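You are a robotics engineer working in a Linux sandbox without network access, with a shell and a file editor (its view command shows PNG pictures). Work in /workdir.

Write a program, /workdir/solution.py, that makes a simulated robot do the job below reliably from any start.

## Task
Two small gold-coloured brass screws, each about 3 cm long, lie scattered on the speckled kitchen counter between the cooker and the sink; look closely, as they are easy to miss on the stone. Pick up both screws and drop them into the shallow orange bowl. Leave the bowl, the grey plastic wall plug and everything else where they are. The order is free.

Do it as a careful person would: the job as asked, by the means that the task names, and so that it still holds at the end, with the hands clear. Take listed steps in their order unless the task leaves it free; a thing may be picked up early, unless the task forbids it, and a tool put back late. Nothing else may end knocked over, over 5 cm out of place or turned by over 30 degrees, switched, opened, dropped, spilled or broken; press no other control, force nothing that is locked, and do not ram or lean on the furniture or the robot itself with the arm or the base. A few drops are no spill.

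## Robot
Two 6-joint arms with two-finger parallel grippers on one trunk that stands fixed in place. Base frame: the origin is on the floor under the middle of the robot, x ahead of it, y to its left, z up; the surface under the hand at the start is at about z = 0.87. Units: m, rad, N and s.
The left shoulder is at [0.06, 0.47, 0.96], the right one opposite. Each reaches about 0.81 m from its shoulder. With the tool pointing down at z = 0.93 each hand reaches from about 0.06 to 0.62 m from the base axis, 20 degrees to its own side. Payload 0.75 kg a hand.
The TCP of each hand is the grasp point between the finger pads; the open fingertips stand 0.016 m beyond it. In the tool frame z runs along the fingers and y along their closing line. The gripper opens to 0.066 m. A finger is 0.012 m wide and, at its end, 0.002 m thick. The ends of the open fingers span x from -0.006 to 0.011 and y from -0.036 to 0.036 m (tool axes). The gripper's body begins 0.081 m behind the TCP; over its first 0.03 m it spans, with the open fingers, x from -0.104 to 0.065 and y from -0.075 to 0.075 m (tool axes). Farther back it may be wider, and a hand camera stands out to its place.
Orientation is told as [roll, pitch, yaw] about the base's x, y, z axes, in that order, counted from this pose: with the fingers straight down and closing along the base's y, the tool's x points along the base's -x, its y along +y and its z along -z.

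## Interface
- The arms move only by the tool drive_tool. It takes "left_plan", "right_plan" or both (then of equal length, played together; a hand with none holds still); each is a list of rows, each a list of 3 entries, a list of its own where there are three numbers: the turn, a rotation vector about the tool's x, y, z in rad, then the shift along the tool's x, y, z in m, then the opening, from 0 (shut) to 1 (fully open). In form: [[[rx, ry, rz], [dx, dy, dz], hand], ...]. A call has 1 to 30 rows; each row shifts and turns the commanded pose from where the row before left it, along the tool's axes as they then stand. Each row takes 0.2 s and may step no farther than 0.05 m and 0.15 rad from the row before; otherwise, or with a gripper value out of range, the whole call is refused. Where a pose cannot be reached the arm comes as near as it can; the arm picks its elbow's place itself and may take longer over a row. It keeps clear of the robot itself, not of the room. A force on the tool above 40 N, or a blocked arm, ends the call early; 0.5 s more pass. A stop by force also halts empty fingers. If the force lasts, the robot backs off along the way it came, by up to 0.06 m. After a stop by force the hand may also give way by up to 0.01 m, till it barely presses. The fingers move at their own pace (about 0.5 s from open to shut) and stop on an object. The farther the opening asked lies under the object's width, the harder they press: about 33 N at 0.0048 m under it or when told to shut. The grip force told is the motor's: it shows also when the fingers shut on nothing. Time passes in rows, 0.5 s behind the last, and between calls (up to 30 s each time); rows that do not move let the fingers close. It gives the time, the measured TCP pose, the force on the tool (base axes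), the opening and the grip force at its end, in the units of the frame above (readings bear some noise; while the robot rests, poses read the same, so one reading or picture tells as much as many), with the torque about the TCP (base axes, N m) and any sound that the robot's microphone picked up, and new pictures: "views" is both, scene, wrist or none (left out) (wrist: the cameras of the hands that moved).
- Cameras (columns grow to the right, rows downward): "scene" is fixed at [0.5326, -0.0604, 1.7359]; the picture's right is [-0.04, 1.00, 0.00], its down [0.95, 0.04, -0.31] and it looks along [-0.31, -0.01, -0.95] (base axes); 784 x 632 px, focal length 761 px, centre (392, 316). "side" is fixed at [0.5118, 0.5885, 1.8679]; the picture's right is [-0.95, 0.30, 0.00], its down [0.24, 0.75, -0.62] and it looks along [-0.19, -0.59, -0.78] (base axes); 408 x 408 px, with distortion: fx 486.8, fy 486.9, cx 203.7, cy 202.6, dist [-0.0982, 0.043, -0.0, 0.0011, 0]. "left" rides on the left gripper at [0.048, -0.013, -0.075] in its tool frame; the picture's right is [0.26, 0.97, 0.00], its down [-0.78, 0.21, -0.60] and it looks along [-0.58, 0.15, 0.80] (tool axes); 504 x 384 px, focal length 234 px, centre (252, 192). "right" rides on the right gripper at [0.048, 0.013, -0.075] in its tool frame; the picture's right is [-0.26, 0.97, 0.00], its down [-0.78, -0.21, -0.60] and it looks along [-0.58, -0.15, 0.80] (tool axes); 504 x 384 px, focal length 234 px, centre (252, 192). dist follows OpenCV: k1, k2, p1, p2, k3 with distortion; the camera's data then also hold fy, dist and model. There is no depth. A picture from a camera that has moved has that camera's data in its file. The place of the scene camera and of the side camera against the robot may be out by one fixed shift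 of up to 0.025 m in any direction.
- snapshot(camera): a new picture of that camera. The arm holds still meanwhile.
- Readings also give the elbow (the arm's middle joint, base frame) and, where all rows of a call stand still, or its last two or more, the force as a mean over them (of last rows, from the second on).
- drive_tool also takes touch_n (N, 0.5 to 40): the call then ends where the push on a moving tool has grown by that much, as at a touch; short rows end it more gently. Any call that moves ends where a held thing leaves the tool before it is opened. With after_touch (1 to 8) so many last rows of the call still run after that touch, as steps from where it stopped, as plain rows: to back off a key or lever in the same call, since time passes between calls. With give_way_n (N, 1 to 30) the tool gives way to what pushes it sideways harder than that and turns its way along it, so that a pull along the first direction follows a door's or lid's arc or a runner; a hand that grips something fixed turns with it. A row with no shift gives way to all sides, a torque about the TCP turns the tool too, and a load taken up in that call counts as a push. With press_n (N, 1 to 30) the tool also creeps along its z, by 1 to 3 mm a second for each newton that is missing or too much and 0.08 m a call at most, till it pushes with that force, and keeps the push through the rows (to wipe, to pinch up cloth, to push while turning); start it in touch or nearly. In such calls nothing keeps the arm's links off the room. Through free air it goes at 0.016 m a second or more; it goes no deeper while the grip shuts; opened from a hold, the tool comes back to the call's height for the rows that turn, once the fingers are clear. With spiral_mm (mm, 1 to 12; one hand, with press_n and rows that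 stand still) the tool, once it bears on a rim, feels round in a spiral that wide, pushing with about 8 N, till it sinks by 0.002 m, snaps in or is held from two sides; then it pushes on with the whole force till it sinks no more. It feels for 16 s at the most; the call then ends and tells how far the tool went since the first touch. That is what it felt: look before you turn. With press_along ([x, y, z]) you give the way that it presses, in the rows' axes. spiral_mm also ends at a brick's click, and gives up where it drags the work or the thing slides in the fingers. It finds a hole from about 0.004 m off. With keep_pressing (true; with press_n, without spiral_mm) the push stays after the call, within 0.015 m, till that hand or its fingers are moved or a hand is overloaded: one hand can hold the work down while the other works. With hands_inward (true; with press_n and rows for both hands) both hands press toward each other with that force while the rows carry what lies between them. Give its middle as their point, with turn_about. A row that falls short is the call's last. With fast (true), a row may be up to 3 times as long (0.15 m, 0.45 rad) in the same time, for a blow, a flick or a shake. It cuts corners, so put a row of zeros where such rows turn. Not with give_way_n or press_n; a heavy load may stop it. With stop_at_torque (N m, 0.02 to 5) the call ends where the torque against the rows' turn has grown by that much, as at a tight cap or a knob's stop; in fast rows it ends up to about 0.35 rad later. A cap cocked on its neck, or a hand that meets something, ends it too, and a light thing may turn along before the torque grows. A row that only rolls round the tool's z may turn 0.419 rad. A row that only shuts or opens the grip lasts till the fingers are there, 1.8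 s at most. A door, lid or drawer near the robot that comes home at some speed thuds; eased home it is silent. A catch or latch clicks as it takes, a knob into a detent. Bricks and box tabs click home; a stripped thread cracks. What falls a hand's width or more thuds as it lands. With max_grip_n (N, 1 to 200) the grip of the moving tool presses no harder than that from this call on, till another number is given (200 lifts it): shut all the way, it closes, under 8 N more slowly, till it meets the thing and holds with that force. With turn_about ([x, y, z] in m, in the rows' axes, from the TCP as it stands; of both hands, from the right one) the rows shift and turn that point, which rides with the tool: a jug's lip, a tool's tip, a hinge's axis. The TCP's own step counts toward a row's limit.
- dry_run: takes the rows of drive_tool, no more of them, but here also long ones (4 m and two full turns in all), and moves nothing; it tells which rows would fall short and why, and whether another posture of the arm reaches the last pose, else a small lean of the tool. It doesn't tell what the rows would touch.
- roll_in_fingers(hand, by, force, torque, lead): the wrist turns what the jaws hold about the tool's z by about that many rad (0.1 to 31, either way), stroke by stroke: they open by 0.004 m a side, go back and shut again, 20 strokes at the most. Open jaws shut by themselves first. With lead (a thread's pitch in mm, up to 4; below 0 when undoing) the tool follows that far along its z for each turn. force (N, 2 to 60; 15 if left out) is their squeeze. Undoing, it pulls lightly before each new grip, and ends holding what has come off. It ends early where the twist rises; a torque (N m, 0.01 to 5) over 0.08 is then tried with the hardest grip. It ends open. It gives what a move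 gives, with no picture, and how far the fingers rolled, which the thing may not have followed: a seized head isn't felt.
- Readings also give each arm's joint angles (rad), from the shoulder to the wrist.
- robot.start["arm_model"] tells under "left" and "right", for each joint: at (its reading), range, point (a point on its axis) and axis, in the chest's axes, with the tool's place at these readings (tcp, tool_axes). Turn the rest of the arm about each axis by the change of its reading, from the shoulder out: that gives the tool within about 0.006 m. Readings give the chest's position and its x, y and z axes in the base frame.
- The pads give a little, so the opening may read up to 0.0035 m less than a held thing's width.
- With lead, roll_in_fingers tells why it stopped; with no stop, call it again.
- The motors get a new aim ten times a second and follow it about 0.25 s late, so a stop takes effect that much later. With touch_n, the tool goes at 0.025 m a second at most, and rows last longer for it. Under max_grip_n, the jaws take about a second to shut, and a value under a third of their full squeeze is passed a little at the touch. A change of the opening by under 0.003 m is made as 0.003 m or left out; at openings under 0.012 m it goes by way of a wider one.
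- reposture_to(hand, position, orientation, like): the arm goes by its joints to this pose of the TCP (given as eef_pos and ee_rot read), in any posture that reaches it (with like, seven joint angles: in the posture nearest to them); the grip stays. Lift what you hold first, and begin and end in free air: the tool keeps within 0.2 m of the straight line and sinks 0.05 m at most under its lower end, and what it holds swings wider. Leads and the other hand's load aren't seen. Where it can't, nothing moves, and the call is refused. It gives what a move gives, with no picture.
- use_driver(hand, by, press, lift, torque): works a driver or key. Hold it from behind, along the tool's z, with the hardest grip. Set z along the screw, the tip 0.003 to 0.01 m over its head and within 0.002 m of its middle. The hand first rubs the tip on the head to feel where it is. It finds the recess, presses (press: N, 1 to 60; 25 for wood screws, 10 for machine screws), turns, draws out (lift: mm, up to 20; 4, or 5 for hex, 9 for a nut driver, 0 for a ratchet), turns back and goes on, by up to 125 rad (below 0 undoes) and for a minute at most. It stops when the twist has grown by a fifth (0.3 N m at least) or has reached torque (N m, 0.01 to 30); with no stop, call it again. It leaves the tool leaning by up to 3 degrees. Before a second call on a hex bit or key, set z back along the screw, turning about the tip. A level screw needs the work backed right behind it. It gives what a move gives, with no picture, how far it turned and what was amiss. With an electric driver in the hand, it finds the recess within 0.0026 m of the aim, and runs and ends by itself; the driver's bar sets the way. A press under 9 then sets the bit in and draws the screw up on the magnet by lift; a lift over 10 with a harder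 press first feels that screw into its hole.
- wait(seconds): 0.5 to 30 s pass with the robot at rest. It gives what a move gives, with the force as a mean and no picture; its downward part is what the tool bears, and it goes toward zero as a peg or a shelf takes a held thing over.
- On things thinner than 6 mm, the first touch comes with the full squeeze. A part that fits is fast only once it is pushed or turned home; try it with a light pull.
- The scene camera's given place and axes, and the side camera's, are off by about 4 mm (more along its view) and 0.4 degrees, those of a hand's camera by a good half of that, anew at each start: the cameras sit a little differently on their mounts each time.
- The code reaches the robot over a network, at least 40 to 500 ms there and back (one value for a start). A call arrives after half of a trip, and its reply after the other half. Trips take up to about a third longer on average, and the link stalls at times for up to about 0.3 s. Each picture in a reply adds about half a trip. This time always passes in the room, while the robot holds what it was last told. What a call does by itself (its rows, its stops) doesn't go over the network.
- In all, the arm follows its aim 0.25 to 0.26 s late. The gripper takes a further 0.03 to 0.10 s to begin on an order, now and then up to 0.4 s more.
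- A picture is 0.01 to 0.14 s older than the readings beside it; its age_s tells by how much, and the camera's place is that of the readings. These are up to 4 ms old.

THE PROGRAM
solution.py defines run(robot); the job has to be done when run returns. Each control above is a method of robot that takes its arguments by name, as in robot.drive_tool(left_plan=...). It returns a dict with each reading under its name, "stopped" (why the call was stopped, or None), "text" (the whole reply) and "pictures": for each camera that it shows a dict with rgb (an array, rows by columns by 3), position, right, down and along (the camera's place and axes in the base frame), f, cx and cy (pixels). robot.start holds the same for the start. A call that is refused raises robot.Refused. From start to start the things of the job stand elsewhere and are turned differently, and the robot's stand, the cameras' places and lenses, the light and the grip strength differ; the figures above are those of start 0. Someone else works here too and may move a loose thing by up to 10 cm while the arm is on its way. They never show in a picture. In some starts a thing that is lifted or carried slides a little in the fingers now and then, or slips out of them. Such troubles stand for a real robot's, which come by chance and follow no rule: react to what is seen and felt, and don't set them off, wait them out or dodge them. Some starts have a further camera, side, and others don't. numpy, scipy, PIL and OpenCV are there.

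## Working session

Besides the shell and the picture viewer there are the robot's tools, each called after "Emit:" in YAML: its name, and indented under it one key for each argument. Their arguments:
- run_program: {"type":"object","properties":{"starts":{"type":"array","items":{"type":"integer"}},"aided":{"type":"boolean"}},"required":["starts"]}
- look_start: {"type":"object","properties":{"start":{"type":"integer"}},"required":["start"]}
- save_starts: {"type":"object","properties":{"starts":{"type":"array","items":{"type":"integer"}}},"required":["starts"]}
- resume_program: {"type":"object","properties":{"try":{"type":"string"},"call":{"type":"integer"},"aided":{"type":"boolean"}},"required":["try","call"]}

Start 0 reads:
time: 0.0
left_eef_pos: [0.2866, 0.0481, 1.1067]
left_ee_rot: [0.012, 0.005, -0.002]
left_wrist_force: [-0.4, 2.1, -1.2]
left_ft_torque: [-0.07, 0.01, 0.0]
left_width: 0.066
left_grasp_force: 0.1
left_joint angles: [1.079, 0.548, 0.0, 0.606, 0.0, 2.002, 1.075]
left_elbow: [0.1582, 0.287, 1.185]
right_eef_pos: [0.3029, -0.1835, 1.1085]
right_ee_rot: [-0.007, 0.008, 0.002]
right_wrist_force: [-0.1, 0.3, 0.3]
right_ft_torque: [-0.01, -0.01, -0.01]
right_width: 0.066
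right_grasp_force: 0.1
right_joint angles: [0.866, 0.077, 0.0, 1.314, 0.003, 1.761, 0.864]
right_elbow: [0.113, -0.407, 1.2551]
chest position: [0.0, 0.0, 0.9599]
chest axes: [[1.0, 0.0, 0.0], [0.0, 1.0, 0.0], [0.0, 0.0, 1.0]]
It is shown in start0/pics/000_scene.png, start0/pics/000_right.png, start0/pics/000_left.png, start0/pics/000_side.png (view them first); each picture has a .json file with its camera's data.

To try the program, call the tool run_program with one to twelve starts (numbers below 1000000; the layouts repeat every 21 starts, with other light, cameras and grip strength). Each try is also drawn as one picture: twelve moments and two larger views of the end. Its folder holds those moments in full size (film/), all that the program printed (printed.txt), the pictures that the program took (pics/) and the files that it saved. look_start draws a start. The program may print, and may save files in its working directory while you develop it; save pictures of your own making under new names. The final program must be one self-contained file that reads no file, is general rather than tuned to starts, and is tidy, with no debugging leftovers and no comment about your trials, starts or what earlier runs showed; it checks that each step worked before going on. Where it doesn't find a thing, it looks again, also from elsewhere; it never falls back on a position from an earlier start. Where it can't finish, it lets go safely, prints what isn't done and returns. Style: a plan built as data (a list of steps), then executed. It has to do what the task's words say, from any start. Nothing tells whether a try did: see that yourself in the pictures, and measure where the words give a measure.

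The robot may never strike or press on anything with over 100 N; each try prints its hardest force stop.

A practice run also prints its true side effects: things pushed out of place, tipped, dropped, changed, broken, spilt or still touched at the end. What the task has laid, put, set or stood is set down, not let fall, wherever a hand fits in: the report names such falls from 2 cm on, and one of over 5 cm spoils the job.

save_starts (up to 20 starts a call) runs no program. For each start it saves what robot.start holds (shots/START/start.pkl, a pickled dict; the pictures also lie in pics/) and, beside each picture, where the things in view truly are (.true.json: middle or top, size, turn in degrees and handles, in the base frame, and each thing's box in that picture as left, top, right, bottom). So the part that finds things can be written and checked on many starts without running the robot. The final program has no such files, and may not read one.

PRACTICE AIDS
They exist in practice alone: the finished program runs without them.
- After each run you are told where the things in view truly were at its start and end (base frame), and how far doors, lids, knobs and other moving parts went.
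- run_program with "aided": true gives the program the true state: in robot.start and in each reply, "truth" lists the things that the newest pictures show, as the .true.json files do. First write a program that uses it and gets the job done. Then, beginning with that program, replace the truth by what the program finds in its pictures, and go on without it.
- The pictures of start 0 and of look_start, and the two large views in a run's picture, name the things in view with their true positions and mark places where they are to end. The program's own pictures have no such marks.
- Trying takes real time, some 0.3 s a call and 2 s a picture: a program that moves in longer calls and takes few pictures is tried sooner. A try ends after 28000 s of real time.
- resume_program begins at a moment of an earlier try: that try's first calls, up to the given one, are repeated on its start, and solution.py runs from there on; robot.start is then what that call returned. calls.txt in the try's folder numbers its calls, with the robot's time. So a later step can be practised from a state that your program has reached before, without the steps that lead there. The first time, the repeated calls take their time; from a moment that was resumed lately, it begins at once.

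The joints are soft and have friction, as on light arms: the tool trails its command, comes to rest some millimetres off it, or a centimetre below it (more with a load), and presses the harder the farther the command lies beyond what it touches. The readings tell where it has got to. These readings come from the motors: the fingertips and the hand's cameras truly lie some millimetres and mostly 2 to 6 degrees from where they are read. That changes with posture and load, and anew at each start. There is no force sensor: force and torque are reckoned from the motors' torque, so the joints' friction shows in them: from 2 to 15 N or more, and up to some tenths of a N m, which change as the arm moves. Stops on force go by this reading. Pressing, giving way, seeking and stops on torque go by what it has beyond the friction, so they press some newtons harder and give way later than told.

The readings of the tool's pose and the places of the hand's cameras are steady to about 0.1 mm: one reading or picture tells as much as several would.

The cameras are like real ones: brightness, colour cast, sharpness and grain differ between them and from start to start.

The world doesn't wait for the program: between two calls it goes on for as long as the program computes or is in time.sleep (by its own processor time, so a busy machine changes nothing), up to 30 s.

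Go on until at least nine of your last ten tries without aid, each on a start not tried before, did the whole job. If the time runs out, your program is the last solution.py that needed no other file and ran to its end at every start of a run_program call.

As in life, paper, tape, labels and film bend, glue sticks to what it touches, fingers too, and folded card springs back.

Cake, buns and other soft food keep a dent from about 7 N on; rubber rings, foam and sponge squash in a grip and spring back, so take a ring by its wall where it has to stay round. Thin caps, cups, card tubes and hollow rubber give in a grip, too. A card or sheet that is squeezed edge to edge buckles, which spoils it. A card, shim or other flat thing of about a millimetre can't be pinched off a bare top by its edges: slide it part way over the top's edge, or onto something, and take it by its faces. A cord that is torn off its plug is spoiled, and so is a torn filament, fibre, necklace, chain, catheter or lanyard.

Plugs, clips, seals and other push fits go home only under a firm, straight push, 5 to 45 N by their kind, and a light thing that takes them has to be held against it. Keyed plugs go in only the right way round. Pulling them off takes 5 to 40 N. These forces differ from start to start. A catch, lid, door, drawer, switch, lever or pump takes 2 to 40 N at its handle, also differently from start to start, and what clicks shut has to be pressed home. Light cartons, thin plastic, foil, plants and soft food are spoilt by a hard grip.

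```bash
cd /workdir; ls -laR . | head -50; cat start0/pics/*.json; nproc; python3 -c "import sys, cv2, scipy, numpy; print(sys.version, cv2.__version__, scipy.__version__, numpy.__version__)"; pip list 2>/dev/null
```

```text
.:
total 16
drwxr-xr-x  4 agent agent 4096 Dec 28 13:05 .
drwxr-xr-x 22 root  root  4096 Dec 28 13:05 ..
drwxr-xr-x  2 agent agent 4096 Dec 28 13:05 pics
drwxr-xr-x  3 agent agent 4096 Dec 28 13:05 start0

./pics:
total 8
drwxr-xr-x 2 agent agent 4096 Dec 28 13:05 .
drwxr-xr-x 4 agent agent 4096 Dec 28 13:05 ..

./start0:
total 12
drwxr-xr-x 3 agent agent 4096 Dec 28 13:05 .
drwxr-xr-x 4 agent agent 4096 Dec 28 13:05 ..
drwxr-xr-x 2 agent agent 4096 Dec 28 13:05 pics

./start0/pics:
total 1880
drwxr-xr-x 2 agent agent   4096 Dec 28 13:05 .
drwxr-xr-x 3 agent agent   4096 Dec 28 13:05 ..
-rw-r--r-- 1 agent agent    197 Jan  1  1970 000_left.json
-rw-r--r-- 1 agent agent 360198 Jan  1  1970 000_left.png
-rw-r--r-- 1 agent agent    197 Jan  1  1970 000_right.json
-rw-r--r-- 1 agent agent 357753 Jan  1  1970 000_right.png
-rw-r--r-- 1 agent agent    199 Jan  1  1970 000_scene.json
-rw-r--r-- 1 agent agent 826806 Jan  1  1970 000_scene.png
-rw-r--r-- 1 agent agent    273 Jan  1  1970 000_side.json
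-rw-r--r-- 1 agent agent 348795 Jan  1  1970 000_side.png
{"position": [0.2387, 0.0345, 1.1824], "right": [-0.2544, 0.967, 0.0122], "down": [0.7793, 0.1975, 0.5948], "along": [0.5728, 0.1608, -0.8038], "f": 234.4, "cx": 252.0, "cy": 192.0, "age_s": 0.017}{"position": [0.2557, -0.1708, 1.184], "right": [0.2544, 0.967, -0.0091], "down": [0.7808, -0.1999, 0.592], "along": [0.5707, -0.1577, -0.8059], "f": 234.4, "cx": 252.0, "cy": 192.0, "age_s": 0.02}{"position": [0.5326, -0.0604, 1.7359], "right": [-0.0376, 0.9993, 0.0], "down": [0.9515, 0.0358, -0.3056], "along": [-0.3054, -0.0115, -0.9521], "f": 760.9, "cx": 392.0, "cy": 316.0, "age_s": 0.028}{"position": [0.5118, 0.5885, 1.8679], "right": [-0.9526, 0.3042, 0.0], "down": [0.2387, 0.7475, -0.6199], "along": [-0.1885, -0.5905, -0.7847], "f": 486.8, "cx": 203.7, "cy": 202.6, "fy": 486.9, "dist": [-0.0982, 0.043, -0.0, 0.0011, 0], "model": "radial", "age_s": 0.033}2
3.13.15 (main, Aug  5 2026, 12:25:43) [GCC 15.3.0] 4.12.0 1.16.1 2.3.5
```

View /workdir/start0/pics/000_scene.png

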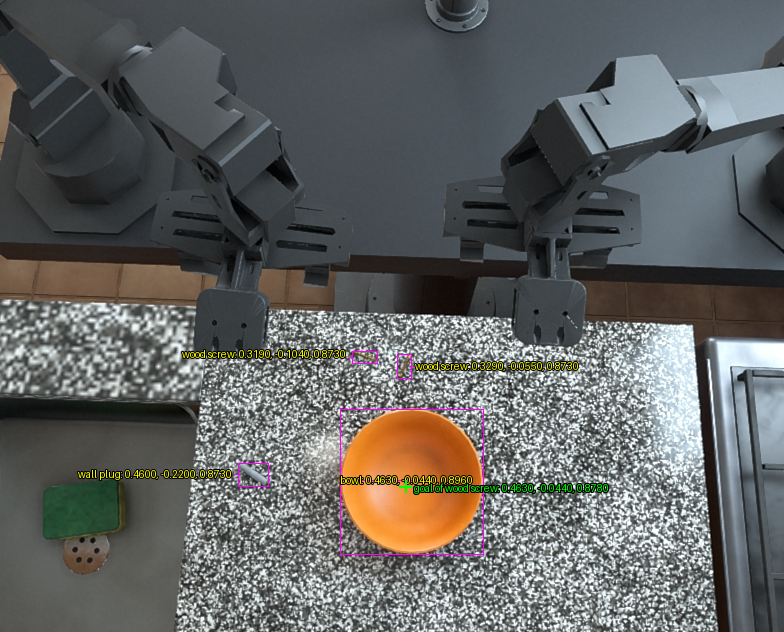

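View /workdir/start0/pics/000_right.png

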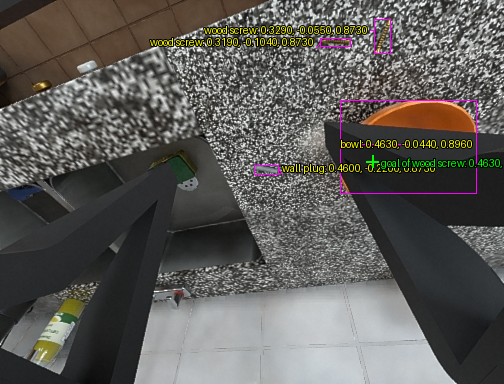

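View /workdir/start0/pics/000_left.png

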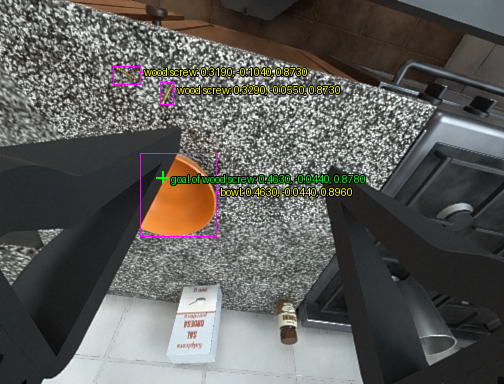

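View /workdir/start0/pics/000_side.png

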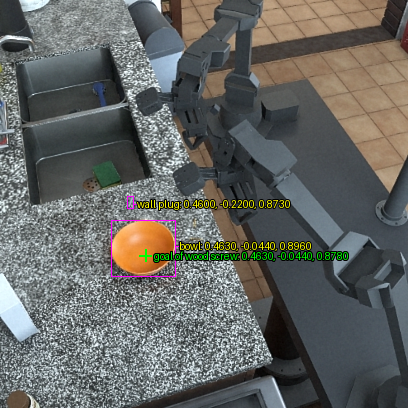

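Emit:
save_starts:
  starts: [0,1,2,3,4,5,6,7,8,9,10,11,12,13,14,15,16,17,18,19]

```text
shots/0: start.pkl, pics/000_scene.true.json, pics/000_right.true.json, pics/000_left.true.json, pics/000_side.true.json
shots/1: start.pkl, pics/000_scene.true.json, pics/000_right.true.json, pics/000_left.true.json, pics/000_side.true.json
shots/2: start.pkl, pics/000_scene.true.json, pics/000_right.true.json, pics/000_left.true.json, pics/000_side.true.json
shots/3: start.pkl, pics/000_scene.true.json, pics/000_right.true.json, pics/000_left.true.json, pics/000_side.true.json
shots/4: start.pkl, pics/000_scene.true.json, pics/000_right.true.json, pics/000_left.true.json, pics/000_side.true.json
shots/5: start.pkl, pics/000_scene.true.json, pics/000_right.true.json, pics/000_left.true.json, pics/000_side.true.json
shots/6: start.pkl, pics/000_scene.true.json, pics/000_right.true.json, pics/000_left.true.json, pics/000_side.true.json
shots/7: start.pkl, pics/000_scene.true.json, pics/000_right.true.json, pics/000_left.true.json, pics/000_side.true.json
shots/8: start.pkl, pics/000_scene.true.json, pics/000_right.true.json, pics/000_left.true.json, pics/000_side.true.json
shots/9: start.pkl, pics/000_scene.true.json, pics/000_right.true.json, pics/000_left.true.json, pics/000_side.true.json
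shots/10: start.pkl, pics/000_scene.true.json, pics/000_right.true.json, pics/000_left.true.json, pics/000_side.true.json
shots/11: start.pkl, pics/000_scene.true.json, pics/000_right.true.json, pics/000_left.true.json, pics/000_side.true.json
shots/12: start.pkl, pics/000_scene.true.json, pics/000_right.true.json, pics/000_left.true.json, pics/000_side.true.json
shots/13: start.pkl, pics/000_scene.true.json, pics/000_right.true.json, pics/000_left.true.json, pics/000_side.true.json
shots/14: start.pkl, pics/000_scene.true.json, pics/000_right.true.json, pics/000_left.true.json, pics/000_side.true.json
shots/15: start.pkl, pics/000_scene.true.json, pics/000_right.true.json, pics/000_left.true.json, pics/000_side.true.json
shots/16: start.pkl, pics/000_scene.true.json, pics/000_right.true.json, pics/000_left.true.json, pics/000_side.true.json
shots/17: start.pkl, pics/000_scene.true.json, pics/000_right.true.json, pics/000_left.true.json, pics/000_side.true.json
shots/18: start.pkl, pics/000_scene.true.json, pics/000_right.true.json, pics/000_left.true.json, pics/000_side.true.json
shots/19: start.pkl, pics/000_scene.true.json, pics/000_right.true.json, pics/000_left.true.json, pics/000_side.true.json
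```

```bash
cd /workdir; ls shots/0 shots/0/pics; cat shots/0/pics/000_scene.true.json; echo; python3 -c "
import pickle, numpy as np
s=pickle.load(open('shots/0/start.pkl','rb'))
for k,v in s.items():
    if k=='pictures':
        for c,p in v.items(): print(c,{kk:(vv.shape if kk=='rgb' else vv) for kk,vv in p.items()})
    else: print(k, repr(v))
"; free -g
```

```text
shots/0:
pics
start.pkl

shots/0/pics:
000_left.json
000_left.png
000_left.true.json
000_right.json
000_right.png
000_right.true.json
000_scene.json
000_scene.png
000_scene.true.json
000_side.json
000_side.png
000_side.true.json
{"time_s": 0.0, "things": [{"name": "wood screw", "centre": [0.329, -0.055, 0.873], "size": [0.007, 0.03, 0.006], "yaw": -113.0, "tilt": 0, "foot_top_z": [0.87, 0.876], "box": [397, 354, 411, 378]}, {"name": "bowl", "centre": [0.463, -0.044, 0.896], "size": [0.15, 0.143, 0.051], "yaw": 13.0, "tilt": 0, "foot_top_z": [0.87, 0.921], "box": [340, 409, 483, 554]}, {"name": "wood screw", "centre": [0.319, -0.104, 0.873], "size": [0.007, 0.03, 0.006], "yaw": -19.0, "tilt": 0, "foot_top_z": [0.87, 0.876], "box": [352, 351, 377, 363]}, {"name": "wall plug", "centre": [0.46, -0.22, 0.873], "size": [0.008, 0.036, 0.007], "yaw": -30.0, "tilt": 0, "foot_top_z": [0.87, 0.877], "box": [238, 463, 268, 486]}]}
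stopped None
text 'time: 0.0\nleft_eef_pos: [0.2866, 0.0481, 1.1067]\nleft_ee_rot: [0.012, 0.005, -0.002]\nleft_wrist_force: [-0.4, 2.1, -1.2]\nleft_ft_torque: [-0.07, 0.01, 0.0]\nleft_width: 0.066\nleft_grasp_force: 0.1\nleft_joint angles: [1.079, 0.548, 0.0, 0.606, 0.0, 2.002, 1.075]\nleft_elbow: [0.1582, 0.287, 1.185]\nright_eef_pos: [0.3029, -0.1835, 1.1085]\nright_ee_rot: [-0.007, 0.008, 0.002]\nright_wrist_force: [-0.1, 0.3, 0.3]\nright_ft_torque: [-0.01, -0.01, -0.01]\nright_width: 0.066\nright_grasp_force: 0.1\nright_joint angles: [0.866, 0.077, 0.0, 1.314, 0.003, 1.761, 0.864]\nright_elbow: [0.113, -0.407, 1.2551]\nchest position: [0.0, 0.0, 0.9599]\nchest axes: [[1.0, 0.0, 0.0], [0.0, 1.0, 0.0], [0.0, 0.0, 1.0]]'
time 0.0
left_eef_pos [0.2866, 0.0481, 1.1067]
left_ee_rot [0.012, 0.005, -0.002]
left_wrist_force [-0.4, 2.1, -1.2]
left_ft_torque [-0.07, 0.01, 0.0]
left_width 0.066
left_grasp_force 0.1
left_joint angles [1.079, 0.548, 0.0, 0.606, 0.0, 2.002, 1.075]
left_elbow [0.1582, 0.287, 1.185]
right_eef_pos [0.3029, -0.1835, 1.1085]
right_ee_rot [-0.007, 0.008, 0.002]
right_wrist_force [-0.1, 0.3, 0.3]
right_ft_torque [-0.01, -0.01, -0.01]
right_width 0.066
right_grasp_force 0.1
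right_joint angles [0.866, 0.077, 0.0, 1.314, 0.003, 1.761, 0.864]
right_elbow [0.113, -0.407, 1.2551]
chest position [0.0, 0.0, 0.9599]
chest axes [[1.0, 0.0, 0.0], [0.0, 1.0, 0.0], [0.0, 0.0, 1.0]]
scene {'position': array([ 0.5326, -0.0604,  1.7359]), 'right': array([-0.0376,  0.9993,  0.    ]), 'down': array([ 0.9515,  0.0358, -0.3056]), 'along': array([-0.3054, -0.0115, -0.9521]), 'f': 760.9, 'cx': 392.0, 'cy': 316.0, 'age_s': 0.028, 'rgb': (632, 784, 3)}
right {'position': array([ 0.2557, -0.1708,  1.184 ]), 'right': array([ 0.2544,  0.967 , -0.0091]), 'down': array([ 0.7808, -0.1999,  0.592 ]), 'along': array([ 0.5707, -0.1577, -0.8059]), 'f': 234.4, 'cx': 252.0, 'cy': 192.0, 'age_s': 0.02, 'rgb': (384, 504, 3)}
left {'position': array([0.2387, 0.0345, 1.1824]), 'right': array([-0.2544,  0.967 ,  0.0122]), 'down': array([0.7793, 0.1975, 0.5948]), 'along': array([ 0.5728,  0.1608, -0.8038]), 'f': 234.4, 'cx': 252.0, 'cy': 192.0, 'age_s': 0.017, 'rgb': (384, 504, 3)}
side {'position': array([0.5118, 0.5885, 1.8679]), 'right': array([-0.9526,  0.3042,  0.    ]), 'down': array([ 0.2387,  0.7475, -0.6199]), 'along': array([-0.1885, -0.5905, -0.7847]), 'f': 486.8, 'cx': 203.7, 'cy': 202.6, 'fy': 486.9, 'dist': array([-0.0982,  0.043 , -0.    ,  0.0011,  0.    ]), 'model': 'radial', 'age_s': 0.033, 'rgb': (408, 408, 3)}
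arm_model {'left': {'at': [1.07792, 0.54838, 0.0, 0.60563, -0.00017, 2.00102, 1.076], 'range': [[-3.05433, 3.05433], [-1.81514, 1.22173], [0.0, 0.0], [0.03491, 3.10669], [-3.05433, 3.05433], [-1.8326, 2.19911], [-3.05433, 3.05433]], 'point': [[0.06, 0.47, -0.0481], [0.06, 0.47, 0.0], [0.06, 0.47, 0.0], [0.158, 0.2874, 0.225], [0.2446, 0.1263, 0.3059], [0.2878, 0.0458, 0.3464], [0.2872, 0.047, 0.2417]], 'axis': [[0.0, 0.0, -1.0], [0.881, 0.4731, 0.0], [0.0, 0.0, 0.0], [0.881, 0.4731, 0.0], [-0.4326, 0.8056, -0.4048], [0.881, 0.4732, 0.0002], [0.0062, -0.012, 0.9999]], 'slides': [False, False, False, False, False, False, False], 'tcp': [0.2867, 0.0482, 0.1467], 'tool_axes': [[-1.0, 0.0011, 0.0054], [0.0011, 0.9999, 0.012], [-0.0054, 0.012, -0.9999]]}, 'right': {'at': [0.86656, 0.07679, 0.0, 1.31371, 0.00279, 1.76156, 0.86446], 'range': [[-3.05433, 3.05433], [-1.81514, 1.22173], [0.0, 0.0], [0.03491, 3.10669], [-3.05433, 3.05433], [-1.8326, 2.19911], [-3.05433, 3.05433]], 'point': [[0.06, -0.47, -0.048], [0.06, -0.47, 0.0], [0.06, -0.47, 0.0], [0.1134, -0.4072, 0.2945], [0.2408, -0.2573, 0.3304], [0.3045, -0.1823, 0.3483], [0.3035, -0.1829, 0.2436]], 'axis': [[0.0, 0.0, 1.0], [-0.7621, 0.6475, 0.0], [0.0, 0.0, 0.0], [-0.7621, 0.6475, 0.0], [0.637, 0.7497, 0.1792], [-0.7624, 0.6471, 0.0027], [-0.0089, -0.0063, -0.9999]], 'slides': [False, False, False, False, False, False, False], 'tcp': [0.3028, -0.1835, 0.1486], 'tool_axes': [[-1.0, -0.0018, 0.0081], [-0.0018, 1.0, -0.0063], [-0.0081, -0.0063, -0.9999]]}}
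               total        used        free      shared  buff/cache   available
Mem:               3           0           3           0           0           3
Swap:              0           0           0
```

```bash
cd /workdir; python3 -c "
import json,pickle
for i in range(20):
    s=pickle.load(open(f'shots/{i}/start.pkl','rb'))
    t=json.load(open(f'shots/{i}/pics/000_scene.true.json'))
    print(i, list(s['pictures']), s['pictures']['scene']['position'], s['pictures']['scene']['f'], s['left_eef_pos'], s['right_eef_pos'])
    print('   ',t)
" | cut -c1-900
```

```text
0 ['scene', 'right', 'left', 'side'] [ 0.5326 -0.0604  1.7359] 760.9 [0.2866, 0.0481, 1.1067] [0.3029, -0.1835, 1.1085]
    {'time_s': 0.0, 'things': [{'name': 'wood screw', 'centre': [0.329, -0.055, 0.873], 'size': [0.007, 0.03, 0.006], 'yaw': -113.0, 'tilt': 0, 'foot_top_z': [0.87, 0.876], 'box': [397, 354, 411, 378]}, {'name': 'bowl', 'centre': [0.463, -0.044, 0.896], 'size': [0.15, 0.143, 0.051], 'yaw': 13.0, 'tilt': 0, 'foot_top_z': [0.87, 0.921], 'box': [340, 409, 483, 554]}, {'name': 'wood screw', 'centre': [0.319, -0.104, 0.873], 'size': [0.007, 0.03, 0.006], 'yaw': -19.0, 'tilt': 0, 'foot_top_z': [0.87, 0.876], 'box': [352, 351, 377, 363]}, {'name': 'wall plug', 'centre': [0.46, -0.22, 0.873], 'size': [0.008, 0.036, 0.007], 'yaw': -30.0, 'tilt': 0, 'foot_top_z': [0.87, 0.877], 'box': [238, 463, 268, 486]}]}
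1 ['scene', 'right', 'left', 'side'] [ 0.5537 -0.0362  1.9194] 801.4 [0.397, 0.4205, 1.1087] [0.3004, -0.4698, 1.158]
    {'time_s': 0.0, 'things': [{'name': 'wood screw', 'centre': [0.374, 0.22, 0.873], 'size': [0.007, 0.03, 0.006], 'yaw': 19.0, 'tilt': 0, 'foot_top_z': [0.87, 0.876], 'box': [610, 419, 634, 424]}, {'name': 'bowl', 'centre': [0.491, 0.202, 0.896], 'size': [0.15, 0.143, 0.051], 'yaw': 95.0, 'tilt': 0, 'foot_top_z': [0.87, 0.921], 'box': [529, 442, 652, 568]}, {'name': 'wood screw', 'centre': [0.357, 0.139, 0.873], 'size': [0.007, 0.03, 0.006], 'yaw': 66.0, 'tilt': 0, 'foot_top_z': [0.87, 0.876], 'box': [559, 378, 577, 396]}, {'name': 'milk jug', 'centre': [0.683, 0.501, 0.94], 'size': [0.14, 0.099, 0.11], 'yaw': -110.0, 'tilt': 0, 'foot_top_z': [0.885, 0.995], 'handles': [[0.662, 0.443, 0.945]]}, {'name': 'front right burner knob', 'centre': [0.314, 0.42, 0.735], 'handles': [[0.302, 0.42, 0.735]], 'moves': 'turns', 'axis': [1.0, 0.0, 0.0], 'pivot': [0.325, 0.42, 0.735], 'now': 0.0, 'shut
2 ['scene', 'right', 'left', 'side'] [0.4123 0.1744 1.7822] 868.2 [0.2955, 0.1965, 1.1081] [0.2736, -0.0971, 1.1076]
    {'time_s': 0.0, 'things': [{'name': 'wood screw', 'centre': [0.31, 0.073, 0.873], 'size': [0.007, 0.03, 0.006], 'yaw': 155.0, 'tilt': 0, 'foot_top_z': [0.87, 0.876], 'box': [410, 379, 418, 407]}, {'name': 'bowl', 'centre': [0.492, 0.058, 0.896], 'size': [0.15, 0.143, 0.051], 'yaw': 71.0, 'tilt': 0, 'foot_top_z': [0.87, 0.921], 'box': [177, 398, 330, 552]}, {'name': 'wood screw', 'centre': [0.308, 0.016, 0.873], 'size': [0.007, 0.03, 0.006], 'yaw': 114.0, 'tilt': 0, 'foot_top_z': [0.87, 0.876], 'box': [379, 335, 397, 360]}, {'name': 'wall plug', 'centre': [0.46, -0.113, 0.873], 'size': [0.008, 0.036, 0.007], 'yaw': -30.0, 'tilt': 0, 'foot_top_z': [0.87,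 0.877], 'box': [200, 309, 208, 343]}, {'name': 'front right burner knob', 'centre': [0.264, 0.37, 0.735], 'handles': [[0.253, 0.37, 0.735]], 'moves': 'turns', 'axis': [1.0, 0.0, 0.0], 'pivot': [0.275, 0.37, 0.735], 'now': 0.0, 'shut_op
3 ['scene', 'right', 'left', 'side'] [ 0.3447 -0.1721  1.7551] 868.2 [0.281, 0.0731, 1.1073] [0.2666, -0.1148, 1.1075]
    {'time_s': 0.0, 'things': [{'name': 'wood screw', 'centre': [0.348, 0.071, 0.873], 'size': [0.007, 0.03, 0.006], 'yaw': -7.0, 'tilt': 0, 'foot_top_z': [0.87, 0.876], 'box': [471, 271, 486, 297]}, {'name': 'bowl', 'centre': [0.479, -0.034, 0.896], 'size': [0.15, 0.143, 0.051], 'yaw': 87.0, 'tilt': 0, 'foot_top_z': [0.87, 0.921], 'box': [498, 339, 653, 493]}, {'name': 'wood screw', 'centre': [0.34, -0.134, 0.873], 'size': [0.007, 0.03, 0.006], 'yaw': 139.0, 'tilt': 0, 'foot_top_z': [0.87, 0.876], 'box': [391, 459, 418, 476]}, {'name': 'wall plug', 'centre': [0.46, -0.219, 0.873], 'size': [0.008, 0.036, 0.007], 'yaw': -30.0, 'tilt': 0, 'foot_top_z': [0.87, 0.877], 'box': [476, 576, 508, 606]}]}
4 ['scene', 'right', 'left', 'side'] [ 0.6695 -0.0077  1.8762] 615.3 [0.3968, 0.4707, 1.1049] [0.4012, -0.3918, 1.1087]
    {'time_s': 0.0, 'things': [{'name': 'wood screw', 'centre': [0.355, -0.171, 0.873], 'size': [0.007, 0.03, 0.006], 'yaw': 41.0, 'tilt': 0, 'foot_top_z': [0.87, 0.876], 'box': [275, 301, 288, 314]}, {'name': 'bowl', 'centre': [0.604, -0.095, 0.896], 'size': [0.15, 0.143, 0.051], 'yaw': -98.0, 'tilt': 0, 'foot_top_z': [0.87, 0.921], 'box': [289, 398, 386, 498]}, {'name': 'wood screw', 'centre': [0.352, -0.262, 0.873], 'size': [0.007, 0.03, 0.006], 'yaw': 153.0, 'tilt': 0, 'foot_top_z': [0.87, 0.876], 'box': [219, 308, 236, 316]}, {'name': 'wall plug', 'centre': [0.51, -0.271, 0.873], 'size': [0.008, 0.036, 0.007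], 'yaw': -30.0, 'tilt': 0, 'foot_top_z': [0.87, 0.877], 'box': [217, 399, 239, 412]}, {'name': 'milk jug', 'centre': [0.683, 0.401, 0.94], 'size': [0.14, 0.099, 0.11], 'yaw': -110.0, 'tilt': 0, 'foot_top_z': [0.885, 0.995], 'handles': [[0.662, 0.343, 0.945]], 'box': [623, 421, 7
5 ['scene', 'right', 'left', 'side'] [0.2148 0.1627 1.826 ] 842.7 [0.3132, 0.2778, 1.1544] [0.2861, -0.0472, 1.1071]
    {'time_s': 0.0, 'things': [{'name': 'wood screw', 'centre': [0.308, 0.2, 0.873], 'size': [0.007, 0.03, 0.006], 'yaw': 158.0, 'tilt': 0, 'foot_top_z': [0.87, 0.876], 'box': [304, 437, 330, 452]}, {'name': 'bowl', 'centre': [0.578, 0.082, 0.896], 'size': [0.15, 0.143, 0.051], 'yaw': -168.0, 'tilt': 0, 'foot_top_z': [0.87, 0.921], 'box': [148, 137, 282, 265]}, {'name': 'wood screw', 'centre': [0.299, 0.061, 0.873], 'size': [0.007, 0.03, 0.006], 'yaw': -29.0, 'tilt': 0, 'foot_top_z': [0.87, 0.876], 'box': [394, 358, 420, 368]}, {'name': 'wall plug', 'centre': [0.46, -0.01, 0.873], 'size': [0.008, 0.036, 0.007], 'yaw': -30.0, 'tilt': 0, 'foot_top_z': [0.87, 0.877], 'box': [334, 218, 365, 232]}, {'name': 'front right burner knob', 'centre': [0.264, 0.37, 0.735], 'handles': [[0.252, 0.37, 0.735]], 'moves': 'turns', 'axis': [1.0, 0.0, 0.0], 'pivot': [0.275, 0.37, 0.735], 'now': 0.0, 'shut_op
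6 ['scene', 'right', 'left', 'side'] [ 5.604e-01 -1.000e-04  1.871e+00] 658.4 [0.3157, 0.2753, 1.1455] [0.3006, -0.4703, 1.1583]
    {'time_s': 0.0, 'things': [{'name': 'wood screw', 'centre': [0.324, 0.204, 0.873], 'size': [0.007, 0.03, 0.006], 'yaw': 169.0, 'tilt': 0, 'foot_top_z': [0.87, 0.876], 'box': [545, 342, 563, 353]}, {'name': 'bowl', 'centre': [0.542, 0.193, 0.896], 'size': [0.15, 0.143, 0.051], 'yaw': -110.0, 'tilt': 0, 'foot_top_z': [0.87, 0.921], 'box': [469, 434, 574, 543]}, {'name': 'wood screw', 'centre': [0.338, 0.021, 0.873], 'size': [0.007, 0.03, 0.006], 'yaw': 28.0, 'tilt': 0, 'foot_top_z': [0.87, 0.876], 'box': [429, 322, 448, 329]}, {'name': 'front right burner knob', 'centre': [0.264, 0.37, 0.735], 'handles': [[0.252, 0.37, 0.735]], 'moves': 'turns', 'axis': [1.0, 0.0, 0.0], 'pivot': [0.275, 0.37, 0.735], 'now': 0.0, 'shut_open': [0.0, 160.0]}, {'name': 'wall plug', 'centre': [0.46, -0.022, 0.873], 'size': [0.008, 0.036, 0.007], 'yaw': -30.0, 'tilt': 0, 'foot_top_z': [0.87, 0.877], 'box': [
7 ['scene', 'right', 'left', 'side'] [0.4232 0.0234 1.9183] 868.2 [0.2673, 0.3222, 1.192] [0.3003, -0.4701, 1.1584]
    {'time_s': 0.0, 'things': [{'name': 'wood screw', 'centre': [0.304, 0.297, 0.873], 'size': [0.007, 0.03, 0.006], 'yaw': -136.0, 'tilt': 0, 'foot_top_z': [0.87, 0.876], 'box': [430, 229, 437, 253]}, {'name': 'bowl', 'centre': [0.531, 0.244, 0.896], 'size': [0.15, 0.143, 0.051], 'yaw': -42.0, 'tilt': 0, 'foot_top_z': [0.87, 0.921], 'box': [506, 311, 634, 440]}, {'name': 'wood screw', 'centre': [0.314, 0.163, 0.873], 'size': [0.007, 0.03, 0.006], 'yaw': -67.0, 'tilt': 0, 'foot_top_z': [0.87, 0.876], 'box': [366, 328, 390, 337]}, {'name': 'wall plug', 'centre': [0.46, 0.087, 0.873], 'size': [0.008, 0.036, 0.007], 'yaw': -30.0, 'tilt': 0, 'foot_top_z':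 [0.87, 0.877], 'box': [427, 443, 456, 461]}]}
8 ['scene', 'right', 'left', 'side'] [-0.0079  0.0502  1.8293] 741.5 [0.397, 0.4703, 1.1037] [0.337, -0.2481, 1.1087]
    {'time_s': 0.0, 'things': [{'name': 'wood screw', 'centre': [0.337, -0.097, 0.873], 'size': [0.007, 0.03, 0.006], 'yaw': -63.0, 'tilt': 0, 'foot_top_z': [0.87, 0.876], 'box': [534, 368, 546, 389]}, {'name': 'bowl', 'centre': [0.463, -0.027, 0.896], 'size': [0.15, 0.143, 0.051], 'yaw': -99.0, 'tilt': 0, 'foot_top_z': [0.87, 0.921], 'box': [446, 229, 555, 327]}, {'name': 'wood screw', 'centre': [0.357, -0.246, 0.873], 'size': [0.007, 0.03, 0.006], 'yaw': 10.0, 'tilt': 0, 'foot_top_z': [0.87, 0.876], 'box': [639, 375, 662, 381]}, {'name': 'wall plug', 'centre': [0.46, -0.276, 0.873], 'size': [0.008, 0.036, 0.007], 'yaw': -30.0, 'tilt': 0, 'foot_top_z': [0.87, 0.877], 'box': [658, 302, 683, 320]}, {'name': 'milk jug', 'centre': [0.633, 0.451, 0.94], 'size': [0.14, 0.099, 0.11], 'yaw': -110.0, 'tilt': 0, 'foot_top_z': [0.885, 0.995], 'handles': [[0.612, 0.393, 0.945]], 'box': [126, 77, 22
9 ['scene', 'right', 'left', 'side'] [0.5659 0.0806 1.7273] 868.2 [0.2695, 0.1083, 1.1074] [0.269, -0.1083, 1.108]
    {'time_s': 0.0, 'things': [{'name': 'wood screw', 'centre': [0.46, 0.059, 0.873], 'size': [0.007, 0.03, 0.006], 'yaw': -125.0, 'tilt': 0, 'foot_top_z': [0.87, 0.876], 'box': [429, 477, 459, 488]}, {'name': 'bowl', 'centre': [0.56, -0.001, 0.896], 'size': [0.15, 0.143, 0.051], 'yaw': 89.0, 'tilt': 0, 'foot_top_z': [0.87, 0.921], 'box': [246, 434, 409, 601]}, {'name': 'wood screw', 'centre': [0.446, -0.156, 0.873], 'size': [0.007, 0.03, 0.006], 'yaw': -100.0, 'tilt': 0, 'foot_top_z': [0.87, 0.876], 'box': [282, 323, 307, 344]}, {'name': 'wall plug', 'centre': [0.585, -0.16, 0.873], 'size': [0.008, 0.036, 0.007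], 'yaw': -30.0, 'tilt': 0, 'foot_top_z': [0.87, 0.877], 'box': [189, 412, 205, 448]}]}
10 ['scene', 'right', 'left', 'side'] [ 0.1025 -0.1136  1.827 ] 658.7 [0.3974, 0.4694, 1.1387] [0.2954, -0.297, 1.1419]
    {'time_s': 0.0, 'things': [{'name': 'wood screw', 'centre': [0.306, -0.133, 0.873], 'size': [0.007, 0.03, 0.006], 'yaw': -100.0, 'tilt': 0, 'foot_top_z': [0.87, 0.876], 'box': [479, 416, 495, 433]}, {'name': 'bowl', 'centre': [0.482, -0.007, 0.896], 'size': [0.15, 0.143, 0.051], 'yaw': -114.0, 'tilt': 0, 'foot_top_z': [0.87, 0.921], 'box': [430, 228, 532, 322]}, {'name': 'wood screw', 'centre': [0.313, -0.219, 0.873], 'size': [0.007, 0.03, 0.006], 'yaw': -125.0, 'tilt': 0, 'foot_top_z': [0.87, 0.876], 'box': [531, 450, 551, 459]}, {'name': 'wall plug', 'centre': [0.46, -0.253, 0.873], 'size': [0.008, 0.036, 0.007], 'yaw': -30.0, 'tilt': 0, 'foot_top_z': [0.87, 0.877], 'box': [602, 373, 619, 397]}, {'name': 'milk jug', 'centre': [0.633, 0.401, 0.94], 'size': [0.14, 0.099, 0.11], 'yaw': -110.0, 'tilt': 0, 'foot_top_z': [0.885, 0.995], 'handles': [[0.612, 0.343, 0.945]], 'box': [275, 8,
11 ['scene', 'right', 'left', 'side'] [0.1067 0.021  1.9098] 868.2 [0.3507, 0.4021, 1.1092] [0.3007, -0.4697, 1.1581]
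    {'time_s': 0.0, 'things': [{'name': 'wood screw', 'centre': [0.309, 0.232, 0.873], 'size': [0.007, 0.03, 0.006], 'yaw': -64.0, 'tilt': 0, 'foot_top_z': [0.87, 0.876], 'box': [341, 261, 350, 285]}, {'name': 'bowl', 'centre': [0.454, 0.082, 0.896], 'size': [0.15, 0.143, 0.051], 'yaw': 92.0, 'tilt': 0, 'foot_top_z': [0.87, 0.921], 'box': [452, 181, 577, 301]}, {'name': 'wood screw', 'centre': [0.292, 0.154, 0.873], 'size': [0.007, 0.03, 0.006], 'yaw': 148.0, 'tilt': 0, 'foot_top_z': [0.87, 0.876], 'box': [382, 309, 394, 332]}, {'name': 'milk jug', 'centre': [0.633, 0.451, 0.94], 'size': [0.14, 0.099, 0.11], 'yaw': -110.0, 'tilt': 0, 'foot_top_z': [0.885, 0.995], 'handles': [[0.612, 0.393, 0.945]], 'box': [326, 0, 388, 12]}, {'name': 'front right burner knob', 'centre': [0.264, 0.37, 0.735], 'handles': [[0.252, 0.37, 0.735]], 'moves': 'turns', 'axis': [1.0, 0.0, 0.0], 'pivot': [0.275, 0.
12 ['scene', 'right', 'left', 'side'] [0.5537 0.2219 1.7364] 868.2 [0.3149, 0.1637, 1.1076] [0.2793, -0.0802, 1.1065]
    {'time_s': 0.0, 'things': [{'name': 'wood screw', 'centre': [0.444, 0.08, 0.873], 'size': [0.007, 0.03, 0.006], 'yaw': -60.0, 'tilt': 0, 'foot_top_z': [0.87, 0.876], 'box': [370, 430, 385, 458]}, {'name': 'bowl', 'centre': [0.566, 0.069, 0.896], 'size': [0.15, 0.143, 0.051], 'yaw': 109.0, 'tilt': 0, 'foot_top_z': [0.87, 0.921], 'box': [187, 419, 345, 579]}, {'name': 'wood screw', 'centre': [0.431, -0.001, 0.873], 'size': [0.007, 0.03, 0.006], 'yaw': -128.0, 'tilt': 0, 'foot_top_z': [0.87, 0.876], 'box': [330, 370, 359, 376]}, {'name': 'wall plug', 'centre': [0.584, -0.16, 0.873], 'size': [0.008, 0.036, 0.007], 'yaw': -30.0, 'tilt': 0, 'foot_top_z': [0.87, 0.877], 'box': [138, 318, 146, 352]}, {'name': 'front right burner knob', 'centre': [0.264, 0.37, 0.735], 'handles':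 [[0.252, 0.37, 0.735]], 'moves': 'turns', 'axis': [1.0, 0.0, 0.0], 'pivot': [0.275, 0.37, 0.735], 'now': 0.0, 'shut
13 ['scene', 'right', 'left', 'side'] [ 0.4611 -0.1844  1.7278] 868.2 [0.265, 0.1188, 1.1075] [0.2708, -0.104, 1.1074]
    {'time_s': 0.0, 'things': [{'name': 'wood screw', 'centre': [0.475, 0.063, 0.873], 'size': [0.007, 0.03, 0.006], 'yaw': -117.0, 'tilt': 0, 'foot_top_z': [0.87, 0.876], 'box': [423, 359, 448, 379]}, {'name': 'bowl', 'centre': [0.59, 0.073, 0.896], 'size': [0.15, 0.143, 0.051], 'yaw': -174.0, 'tilt': 0, 'foot_top_z': [0.87, 0.921], 'box': [478, 295, 631, 443]}, {'name': 'wood screw', 'centre': [0.457, 0.023, 0.873], 'size': [0.007, 0.03, 0.006], 'yaw': 131.0, 'tilt': 0, 'foot_top_z': [0.87, 0.876], 'box': [396, 394, 423, 411]}, {'name': 'wall plug', 'centre': [0.629, -0.16, 0.873], 'size': [0.008, 0.036, 0.007], 'yaw': -30.0, 'tilt': 0, 'foot_top_z': [0.87, 0.877], 'box': [541, 604, 569, 632]}]}
14 ['scene', 'right', 'left', 'side'] [0.1522 0.1392 1.8921] 727.5 [0.3974, 0.4696, 1.125] [0.3119, -0.2782, 1.131]
    {'time_s': 0.0, 'things': [{'name': 'wood screw', 'centre': [0.331, -0.177, 0.873], 'size': [0.007, 0.03, 0.006], 'yaw': -154.0, 'tilt': 0, 'foot_top_z': [0.87, 0.876], 'box': [593, 353, 612, 366]}, {'name': 'bowl', 'centre': [0.505, -0.055, 0.896], 'size': [0.15, 0.143, 0.051], 'yaw': -103.0, 'tilt': 0, 'foot_top_z': [0.87, 0.921], 'box': [454, 195, 559, 294]}, {'name': 'wood screw', 'centre': [0.328, -0.287, 0.873], 'size': [0.007, 0.03, 0.006], 'yaw': 11.0, 'tilt': 0, 'foot_top_z': [0.87, 0.876], 'box': [667, 352, 687, 361]}, {'name': 'wall plug', 'centre': [0.46, -0.276, 0.873], 'size': [0.008, 0.036, 0.007], 'yaw': -30.0, 'tilt': 0, 'foot_top_z': [0.87, 0.877], 'box': [640, 262, 666, 276]}, {'name': 'milk jug', 'centre': [0.633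, 0.401, 0.94], 'size': [0.14, 0.099, 0.11], 'yaw': -110.0, 'tilt': 0, 'foot_top_z': [0.885, 0.995], 'handles': [[0.612, 0.343, 0.945]], 'box': [119, 130,
15 ['scene', 'right', 'left', 'side'] [0.5368 0.1867 1.7945] 734.0 [0.3349, 0.2508, 1.1087] [0.2844, -0.0586, 1.1068]
    {'time_s': 0.0, 'things': [{'name': 'wood screw', 'centre': [0.301, 0.164, 0.873], 'size': [0.007, 0.03, 0.006], 'yaw': 85.0, 'tilt': 0, 'foot_top_z': [0.87, 0.876], 'box': [456, 392, 472, 412]}, {'name': 'bowl', 'centre': [0.556, 0.123, 0.896], 'size': [0.15, 0.143, 0.051], 'yaw': -107.0, 'tilt': 0, 'foot_top_z': [0.87, 0.921], 'box': [256, 493, 388, 631]}, {'name': 'wood screw', 'centre': [0.29, 0.021, 0.873], 'size': [0.007, 0.03, 0.006], 'yaw': 87.0, 'tilt': 0, 'foot_top_z': [0.87, 0.876], 'box': [367, 328, 383, 348]}, {'name': 'wall plug', 'centre': [0.46, -0.142, 0.873], 'size': [0.008, 0.036, 0.007], 'yaw': -30.0, 'tilt': 0, 'foot_top_z': [0.87, 0.877], 'box': [190, 367, 206, 393]}, {'name': 'milk jug', 'centre': [0.633, 0.401, 0.94], 'size': [0.14, 0.099, 0.11], 'yaw': -110.0, 'tilt': 0, 'foot_top_z': [0.885, 0.995], 'handles': [[0.612, 0.343, 0.945]]}, {'name': 'front right 
16 ['scene', 'right', 'left', 'side'] [0.5521 0.0248 1.7494] 812.0 [0.2791, 0.0802, 1.1069] [0.3081, -0.1753, 1.1078]
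    {'time_s': 0.0, 'things': [{'name': 'wood screw', 'centre': [0.317, 0.02, 0.873], 'size': [0.007, 0.03, 0.006], 'yaw': 87.0, 'tilt': 0, 'foot_top_z': [0.87, 0.876], 'box': [445, 393, 456, 420]}, {'name': 'bowl', 'centre': [0.484, -0.071, 0.896], 'size': [0.15, 0.143, 0.051], 'yaw': 105.0, 'tilt': 0, 'foot_top_z': [0.87, 0.921], 'box': [246, 454, 397, 610]}, {'name': 'wood screw', 'centre': [0.336, -0.185, 0.873], 'size': [0.007, 0.03, 0.006], 'yaw': 19.0, 'tilt': 0, 'foot_top_z': [0.87, 0.876], 'box': [254, 370, 281, 376]}, {'name': 'wall plug', 'centre': [0.46, -0.228, 0.873], 'size': [0.008, 0.036, 0.007], 'yaw': -30.0, 'tilt': 0, 'foot_top_z': [0.87, 0.877], 'box': [179, 456, 206, 485]}]}
17 ['scene', 'right', 'left', 'side'] [ 0.2451 -0.212   1.8462] 868.2 [0.2851, 0.211, 1.1371] [0.3002, -0.4702, 1.158]
    {'time_s': 0.0, 'things': [{'name': 'wood screw', 'centre': [0.286, 0.089, 0.873], 'size': [0.007, 0.03, 0.006], 'yaw': -145.0, 'tilt': 0, 'foot_top_z': [0.87, 0.876], 'box': [411, 362, 428, 383]}, {'name': 'bowl', 'centre': [0.41, 0.105, 0.896], 'size': [0.15, 0.143, 0.051], 'yaw': 63.0, 'tilt': 0, 'foot_top_z': [0.87, 0.921], 'box': [463, 285, 595, 410]}, {'name': 'wood screw', 'centre': [0.281, 0.031, 0.873], 'size': [0.007, 0.03, 0.006], 'yaw': -155.0, 'tilt': 0, 'foot_top_z': [0.87, 0.876], 'box': [409, 408, 423, 433]}, {'name': 'front right burner knob', 'centre': [0.264, 0.37, 0.735], 'handles': [[0.252, 0.37, 0.735]], 'moves': 'turns', 'axis': [1.0, 0.0, 0.0], 'pivot': [0.275, 0.37, 0.735], 'now': 0.0, 'shut_open': [0.0, 160.0], 'box': [385, 200, 404, 226]}, {'name': 'wall plug', 'centre': [0.416, -0.16, 0.873], 'size': [0.008, 0.036, 0.007], 'yaw': -30.0, 'tilt': 0, 'foot_to
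18 ['scene', 'right', 'left', 'side'] [0.3934 0.0382 1.8135] 673.3 [0.2914, 0.2015, 1.1393] [0.2864, -0.0475, 1.1067]
    {'time_s': 0.0, 'things': [{'name': 'wood screw', 'centre': [0.319, 0.097, 0.873], 'size': [0.007, 0.03, 0.006], 'yaw': -64.0, 'tilt': 0, 'foot_top_z': [0.87, 0.876], 'box': [433, 317, 444, 337]}, {'name': 'bowl', 'centre': [0.549, 0.096, 0.896], 'size': [0.15, 0.143, 0.051], 'yaw': 14.0, 'tilt': 0, 'foot_top_z': [0.87, 0.921], 'box': [377, 441, 492, 558]}, {'name': 'wood screw', 'centre': [0.308, 0.008, 0.873], 'size': [0.007, 0.03, 0.006], 'yaw': 5.0, 'tilt': 0, 'foot_top_z': [0.87, 0.876], 'box': [364, 313, 386, 318]}, {'name': 'wall plug', 'centre': [0.46, -0.069, 0.873], 'size': [0.008, 0.036, 0.007], 'yaw': -30.0, 'tilt': 0, 'foot_top_z': [0.87, 0.877], 'box': [303, 414, 328, 432]}, {'name': 'front right burner knob', 'centre': [0.264, 0.37, 0.735], 'handles': [[0.252, 0.37, 0.735]], 'moves': 'turns', 'axis': [1.0, 0.0, 0.0], 'pivot': [0.275, 0.37, 0.735], 'now': 0.0, 'shut_ope
19 ['scene', 'right', 'left', 'side'] [0.6272 0.2489 1.7608] 868.2 [0.3214, 0.2674, 1.1083] [0.2882, -0.0363, 1.1097]
    {'time_s': 0.0, 'things': [{'name': 'wood screw', 'centre': [0.333, 0.208, 0.873], 'size': [0.007, 0.03, 0.006], 'yaw': -106.0, 'tilt': 0, 'foot_top_z': [0.87, 0.876], 'box': [523, 411, 546, 431]}, {'name': 'bowl', 'centre': [0.57, 0.104, 0.896], 'size': [0.15, 0.143, 0.051], 'yaw': 15.0, 'tilt': 0, 'foot_top_z': [0.87, 0.921], 'box': [239, 462, 396, 623]}, {'name': 'wood screw', 'centre': [0.336, 0.171, 0.873], 'size': [0.007, 0.03, 0.006], 'yaw': 118.0, 'tilt': 0, 'foot_top_z': [0.87, 0.876], 'box': [502, 388, 509, 416]}, {'name': 'wall plug', 'centre': [0.46, -0.016, 0.873], 'size': [0.008, 0.036, 0.007], 'yaw': -30.0, 'tilt': 0, 'foot_top_z': [0.87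, 0.877], 'box': [286, 379, 305, 412]}, {'name': 'front right burner knob', 'centre': [0.264, 0.37, 0.735], 'handles': [[0.252, 0.37, 0.735]], 'moves': 'turns', 'axis': [1.0, 0.0, 0.0], 'pivot': [0.275, 0.37, 0.735], 'now': 0.0, 'shut_o
```

Emit:
save_starts:
  starts: [20,21,22,23,24,25,26,27,28,29,30,31,32,33,34,35,36,37,38,39]

```text
shots/20: start.pkl, pics/000_scene.true.json, pics/000_right.true.json, pics/000_left.true.json, pics/000_side.true.json
shots/21: start.pkl, pics/000_scene.true.json, pics/000_right.true.json, pics/000_left.true.json, pics/000_side.true.json
shots/22: start.pkl, pics/000_scene.true.json, pics/000_right.true.json, pics/000_left.true.json, pics/000_side.true.json
shots/23: start.pkl, pics/000_scene.true.json, pics/000_right.true.json, pics/000_left.true.json, pics/000_side.true.json
shots/24: start.pkl, pics/000_scene.true.json, pics/000_right.true.json, pics/000_left.true.json, pics/000_side.true.json
shots/25: start.pkl, pics/000_scene.true.json, pics/000_right.true.json, pics/000_left.true.json, pics/000_side.true.json
shots/26: start.pkl, pics/000_scene.true.json, pics/000_right.true.json, pics/000_left.true.json, pics/000_side.true.json
shots/27: start.pkl, pics/000_scene.true.json, pics/000_right.true.json, pics/000_left.true.json, pics/000_side.true.json
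shots/28: start.pkl, pics/000_scene.true.json, pics/000_right.true.json, pics/000_left.true.json, pics/000_side.true.json
shots/29: start.pkl, pics/000_scene.true.json, pics/000_right.true.json, pics/000_left.true.json, pics/000_side.true.json
shots/30: start.pkl, pics/000_scene.true.json, pics/000_right.true.json, pics/000_left.true.json, pics/000_side.true.json
shots/31: start.pkl, pics/000_scene.true.json, pics/000_right.true.json, pics/000_left.true.json, pics/000_side.true.json
shots/32: start.pkl, pics/000_scene.true.json, pics/000_right.true.json, pics/000_left.true.json, pics/000_side.true.json
shots/33: start.pkl, pics/000_scene.true.json, pics/000_right.true.json, pics/000_left.true.json, pics/000_side.true.json
shots/34: start.pkl, pics/000_scene.true.json, pics/000_right.true.json, pics/000_left.true.json, pics/000_side.true.json
shots/35: start.pkl, pics/000_scene.true.json, pics/000_right.true.json, pics/000_left.true.json, pics/000_side.true.json
shots/36: start.pkl, pics/000_scene.true.json, pics/000_right.true.json, pics/000_left.true.json, pics/000_side.true.json
shots/37: start.pkl, pics/000_scene.true.json, pics/000_right.true.json, pics/000_left.true.json, pics/000_side.true.json
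shots/38: start.pkl, pics/000_scene.true.json, pics/000_right.true.json, pics/000_left.true.json, pics/000_side.true.json
shots/39: start.pkl, pics/000_scene.true.json, pics/000_right.true.json, pics/000_left.true.json, pics/000_side.true.json
```

```bash
cd /workdir; mkdir -p dev; cat > dev/mont.py <<'E'
import sys,cv2,numpy as np
def mont(ims,cols,size=None):
    if size: ims=[cv2.resize(i,size,interpolation=cv2.INTER_AREA if i.shape[1]>size[0] else cv2.INTER_CUBIC) for i in ims]
    while len(ims)%cols: ims.append(np.zeros_like(ims[0]))
    return np.vstack([np.hstack(ims[r:r+cols]) for r in range(0,len(ims),cols)])
E
python3 -c "
import sys; sys.path.insert(0,'dev')
from mont import *
for k in range(2):
    ims=[cv2.imread(f'shots/{i}/pics/000_scene.png') for i in range(k*12,k*12+12) if i<20]
    cv2.imwrite(f'dev/m{k}.png',mont(ims,4,(490,395)))
"
```

```text
(no output)
```

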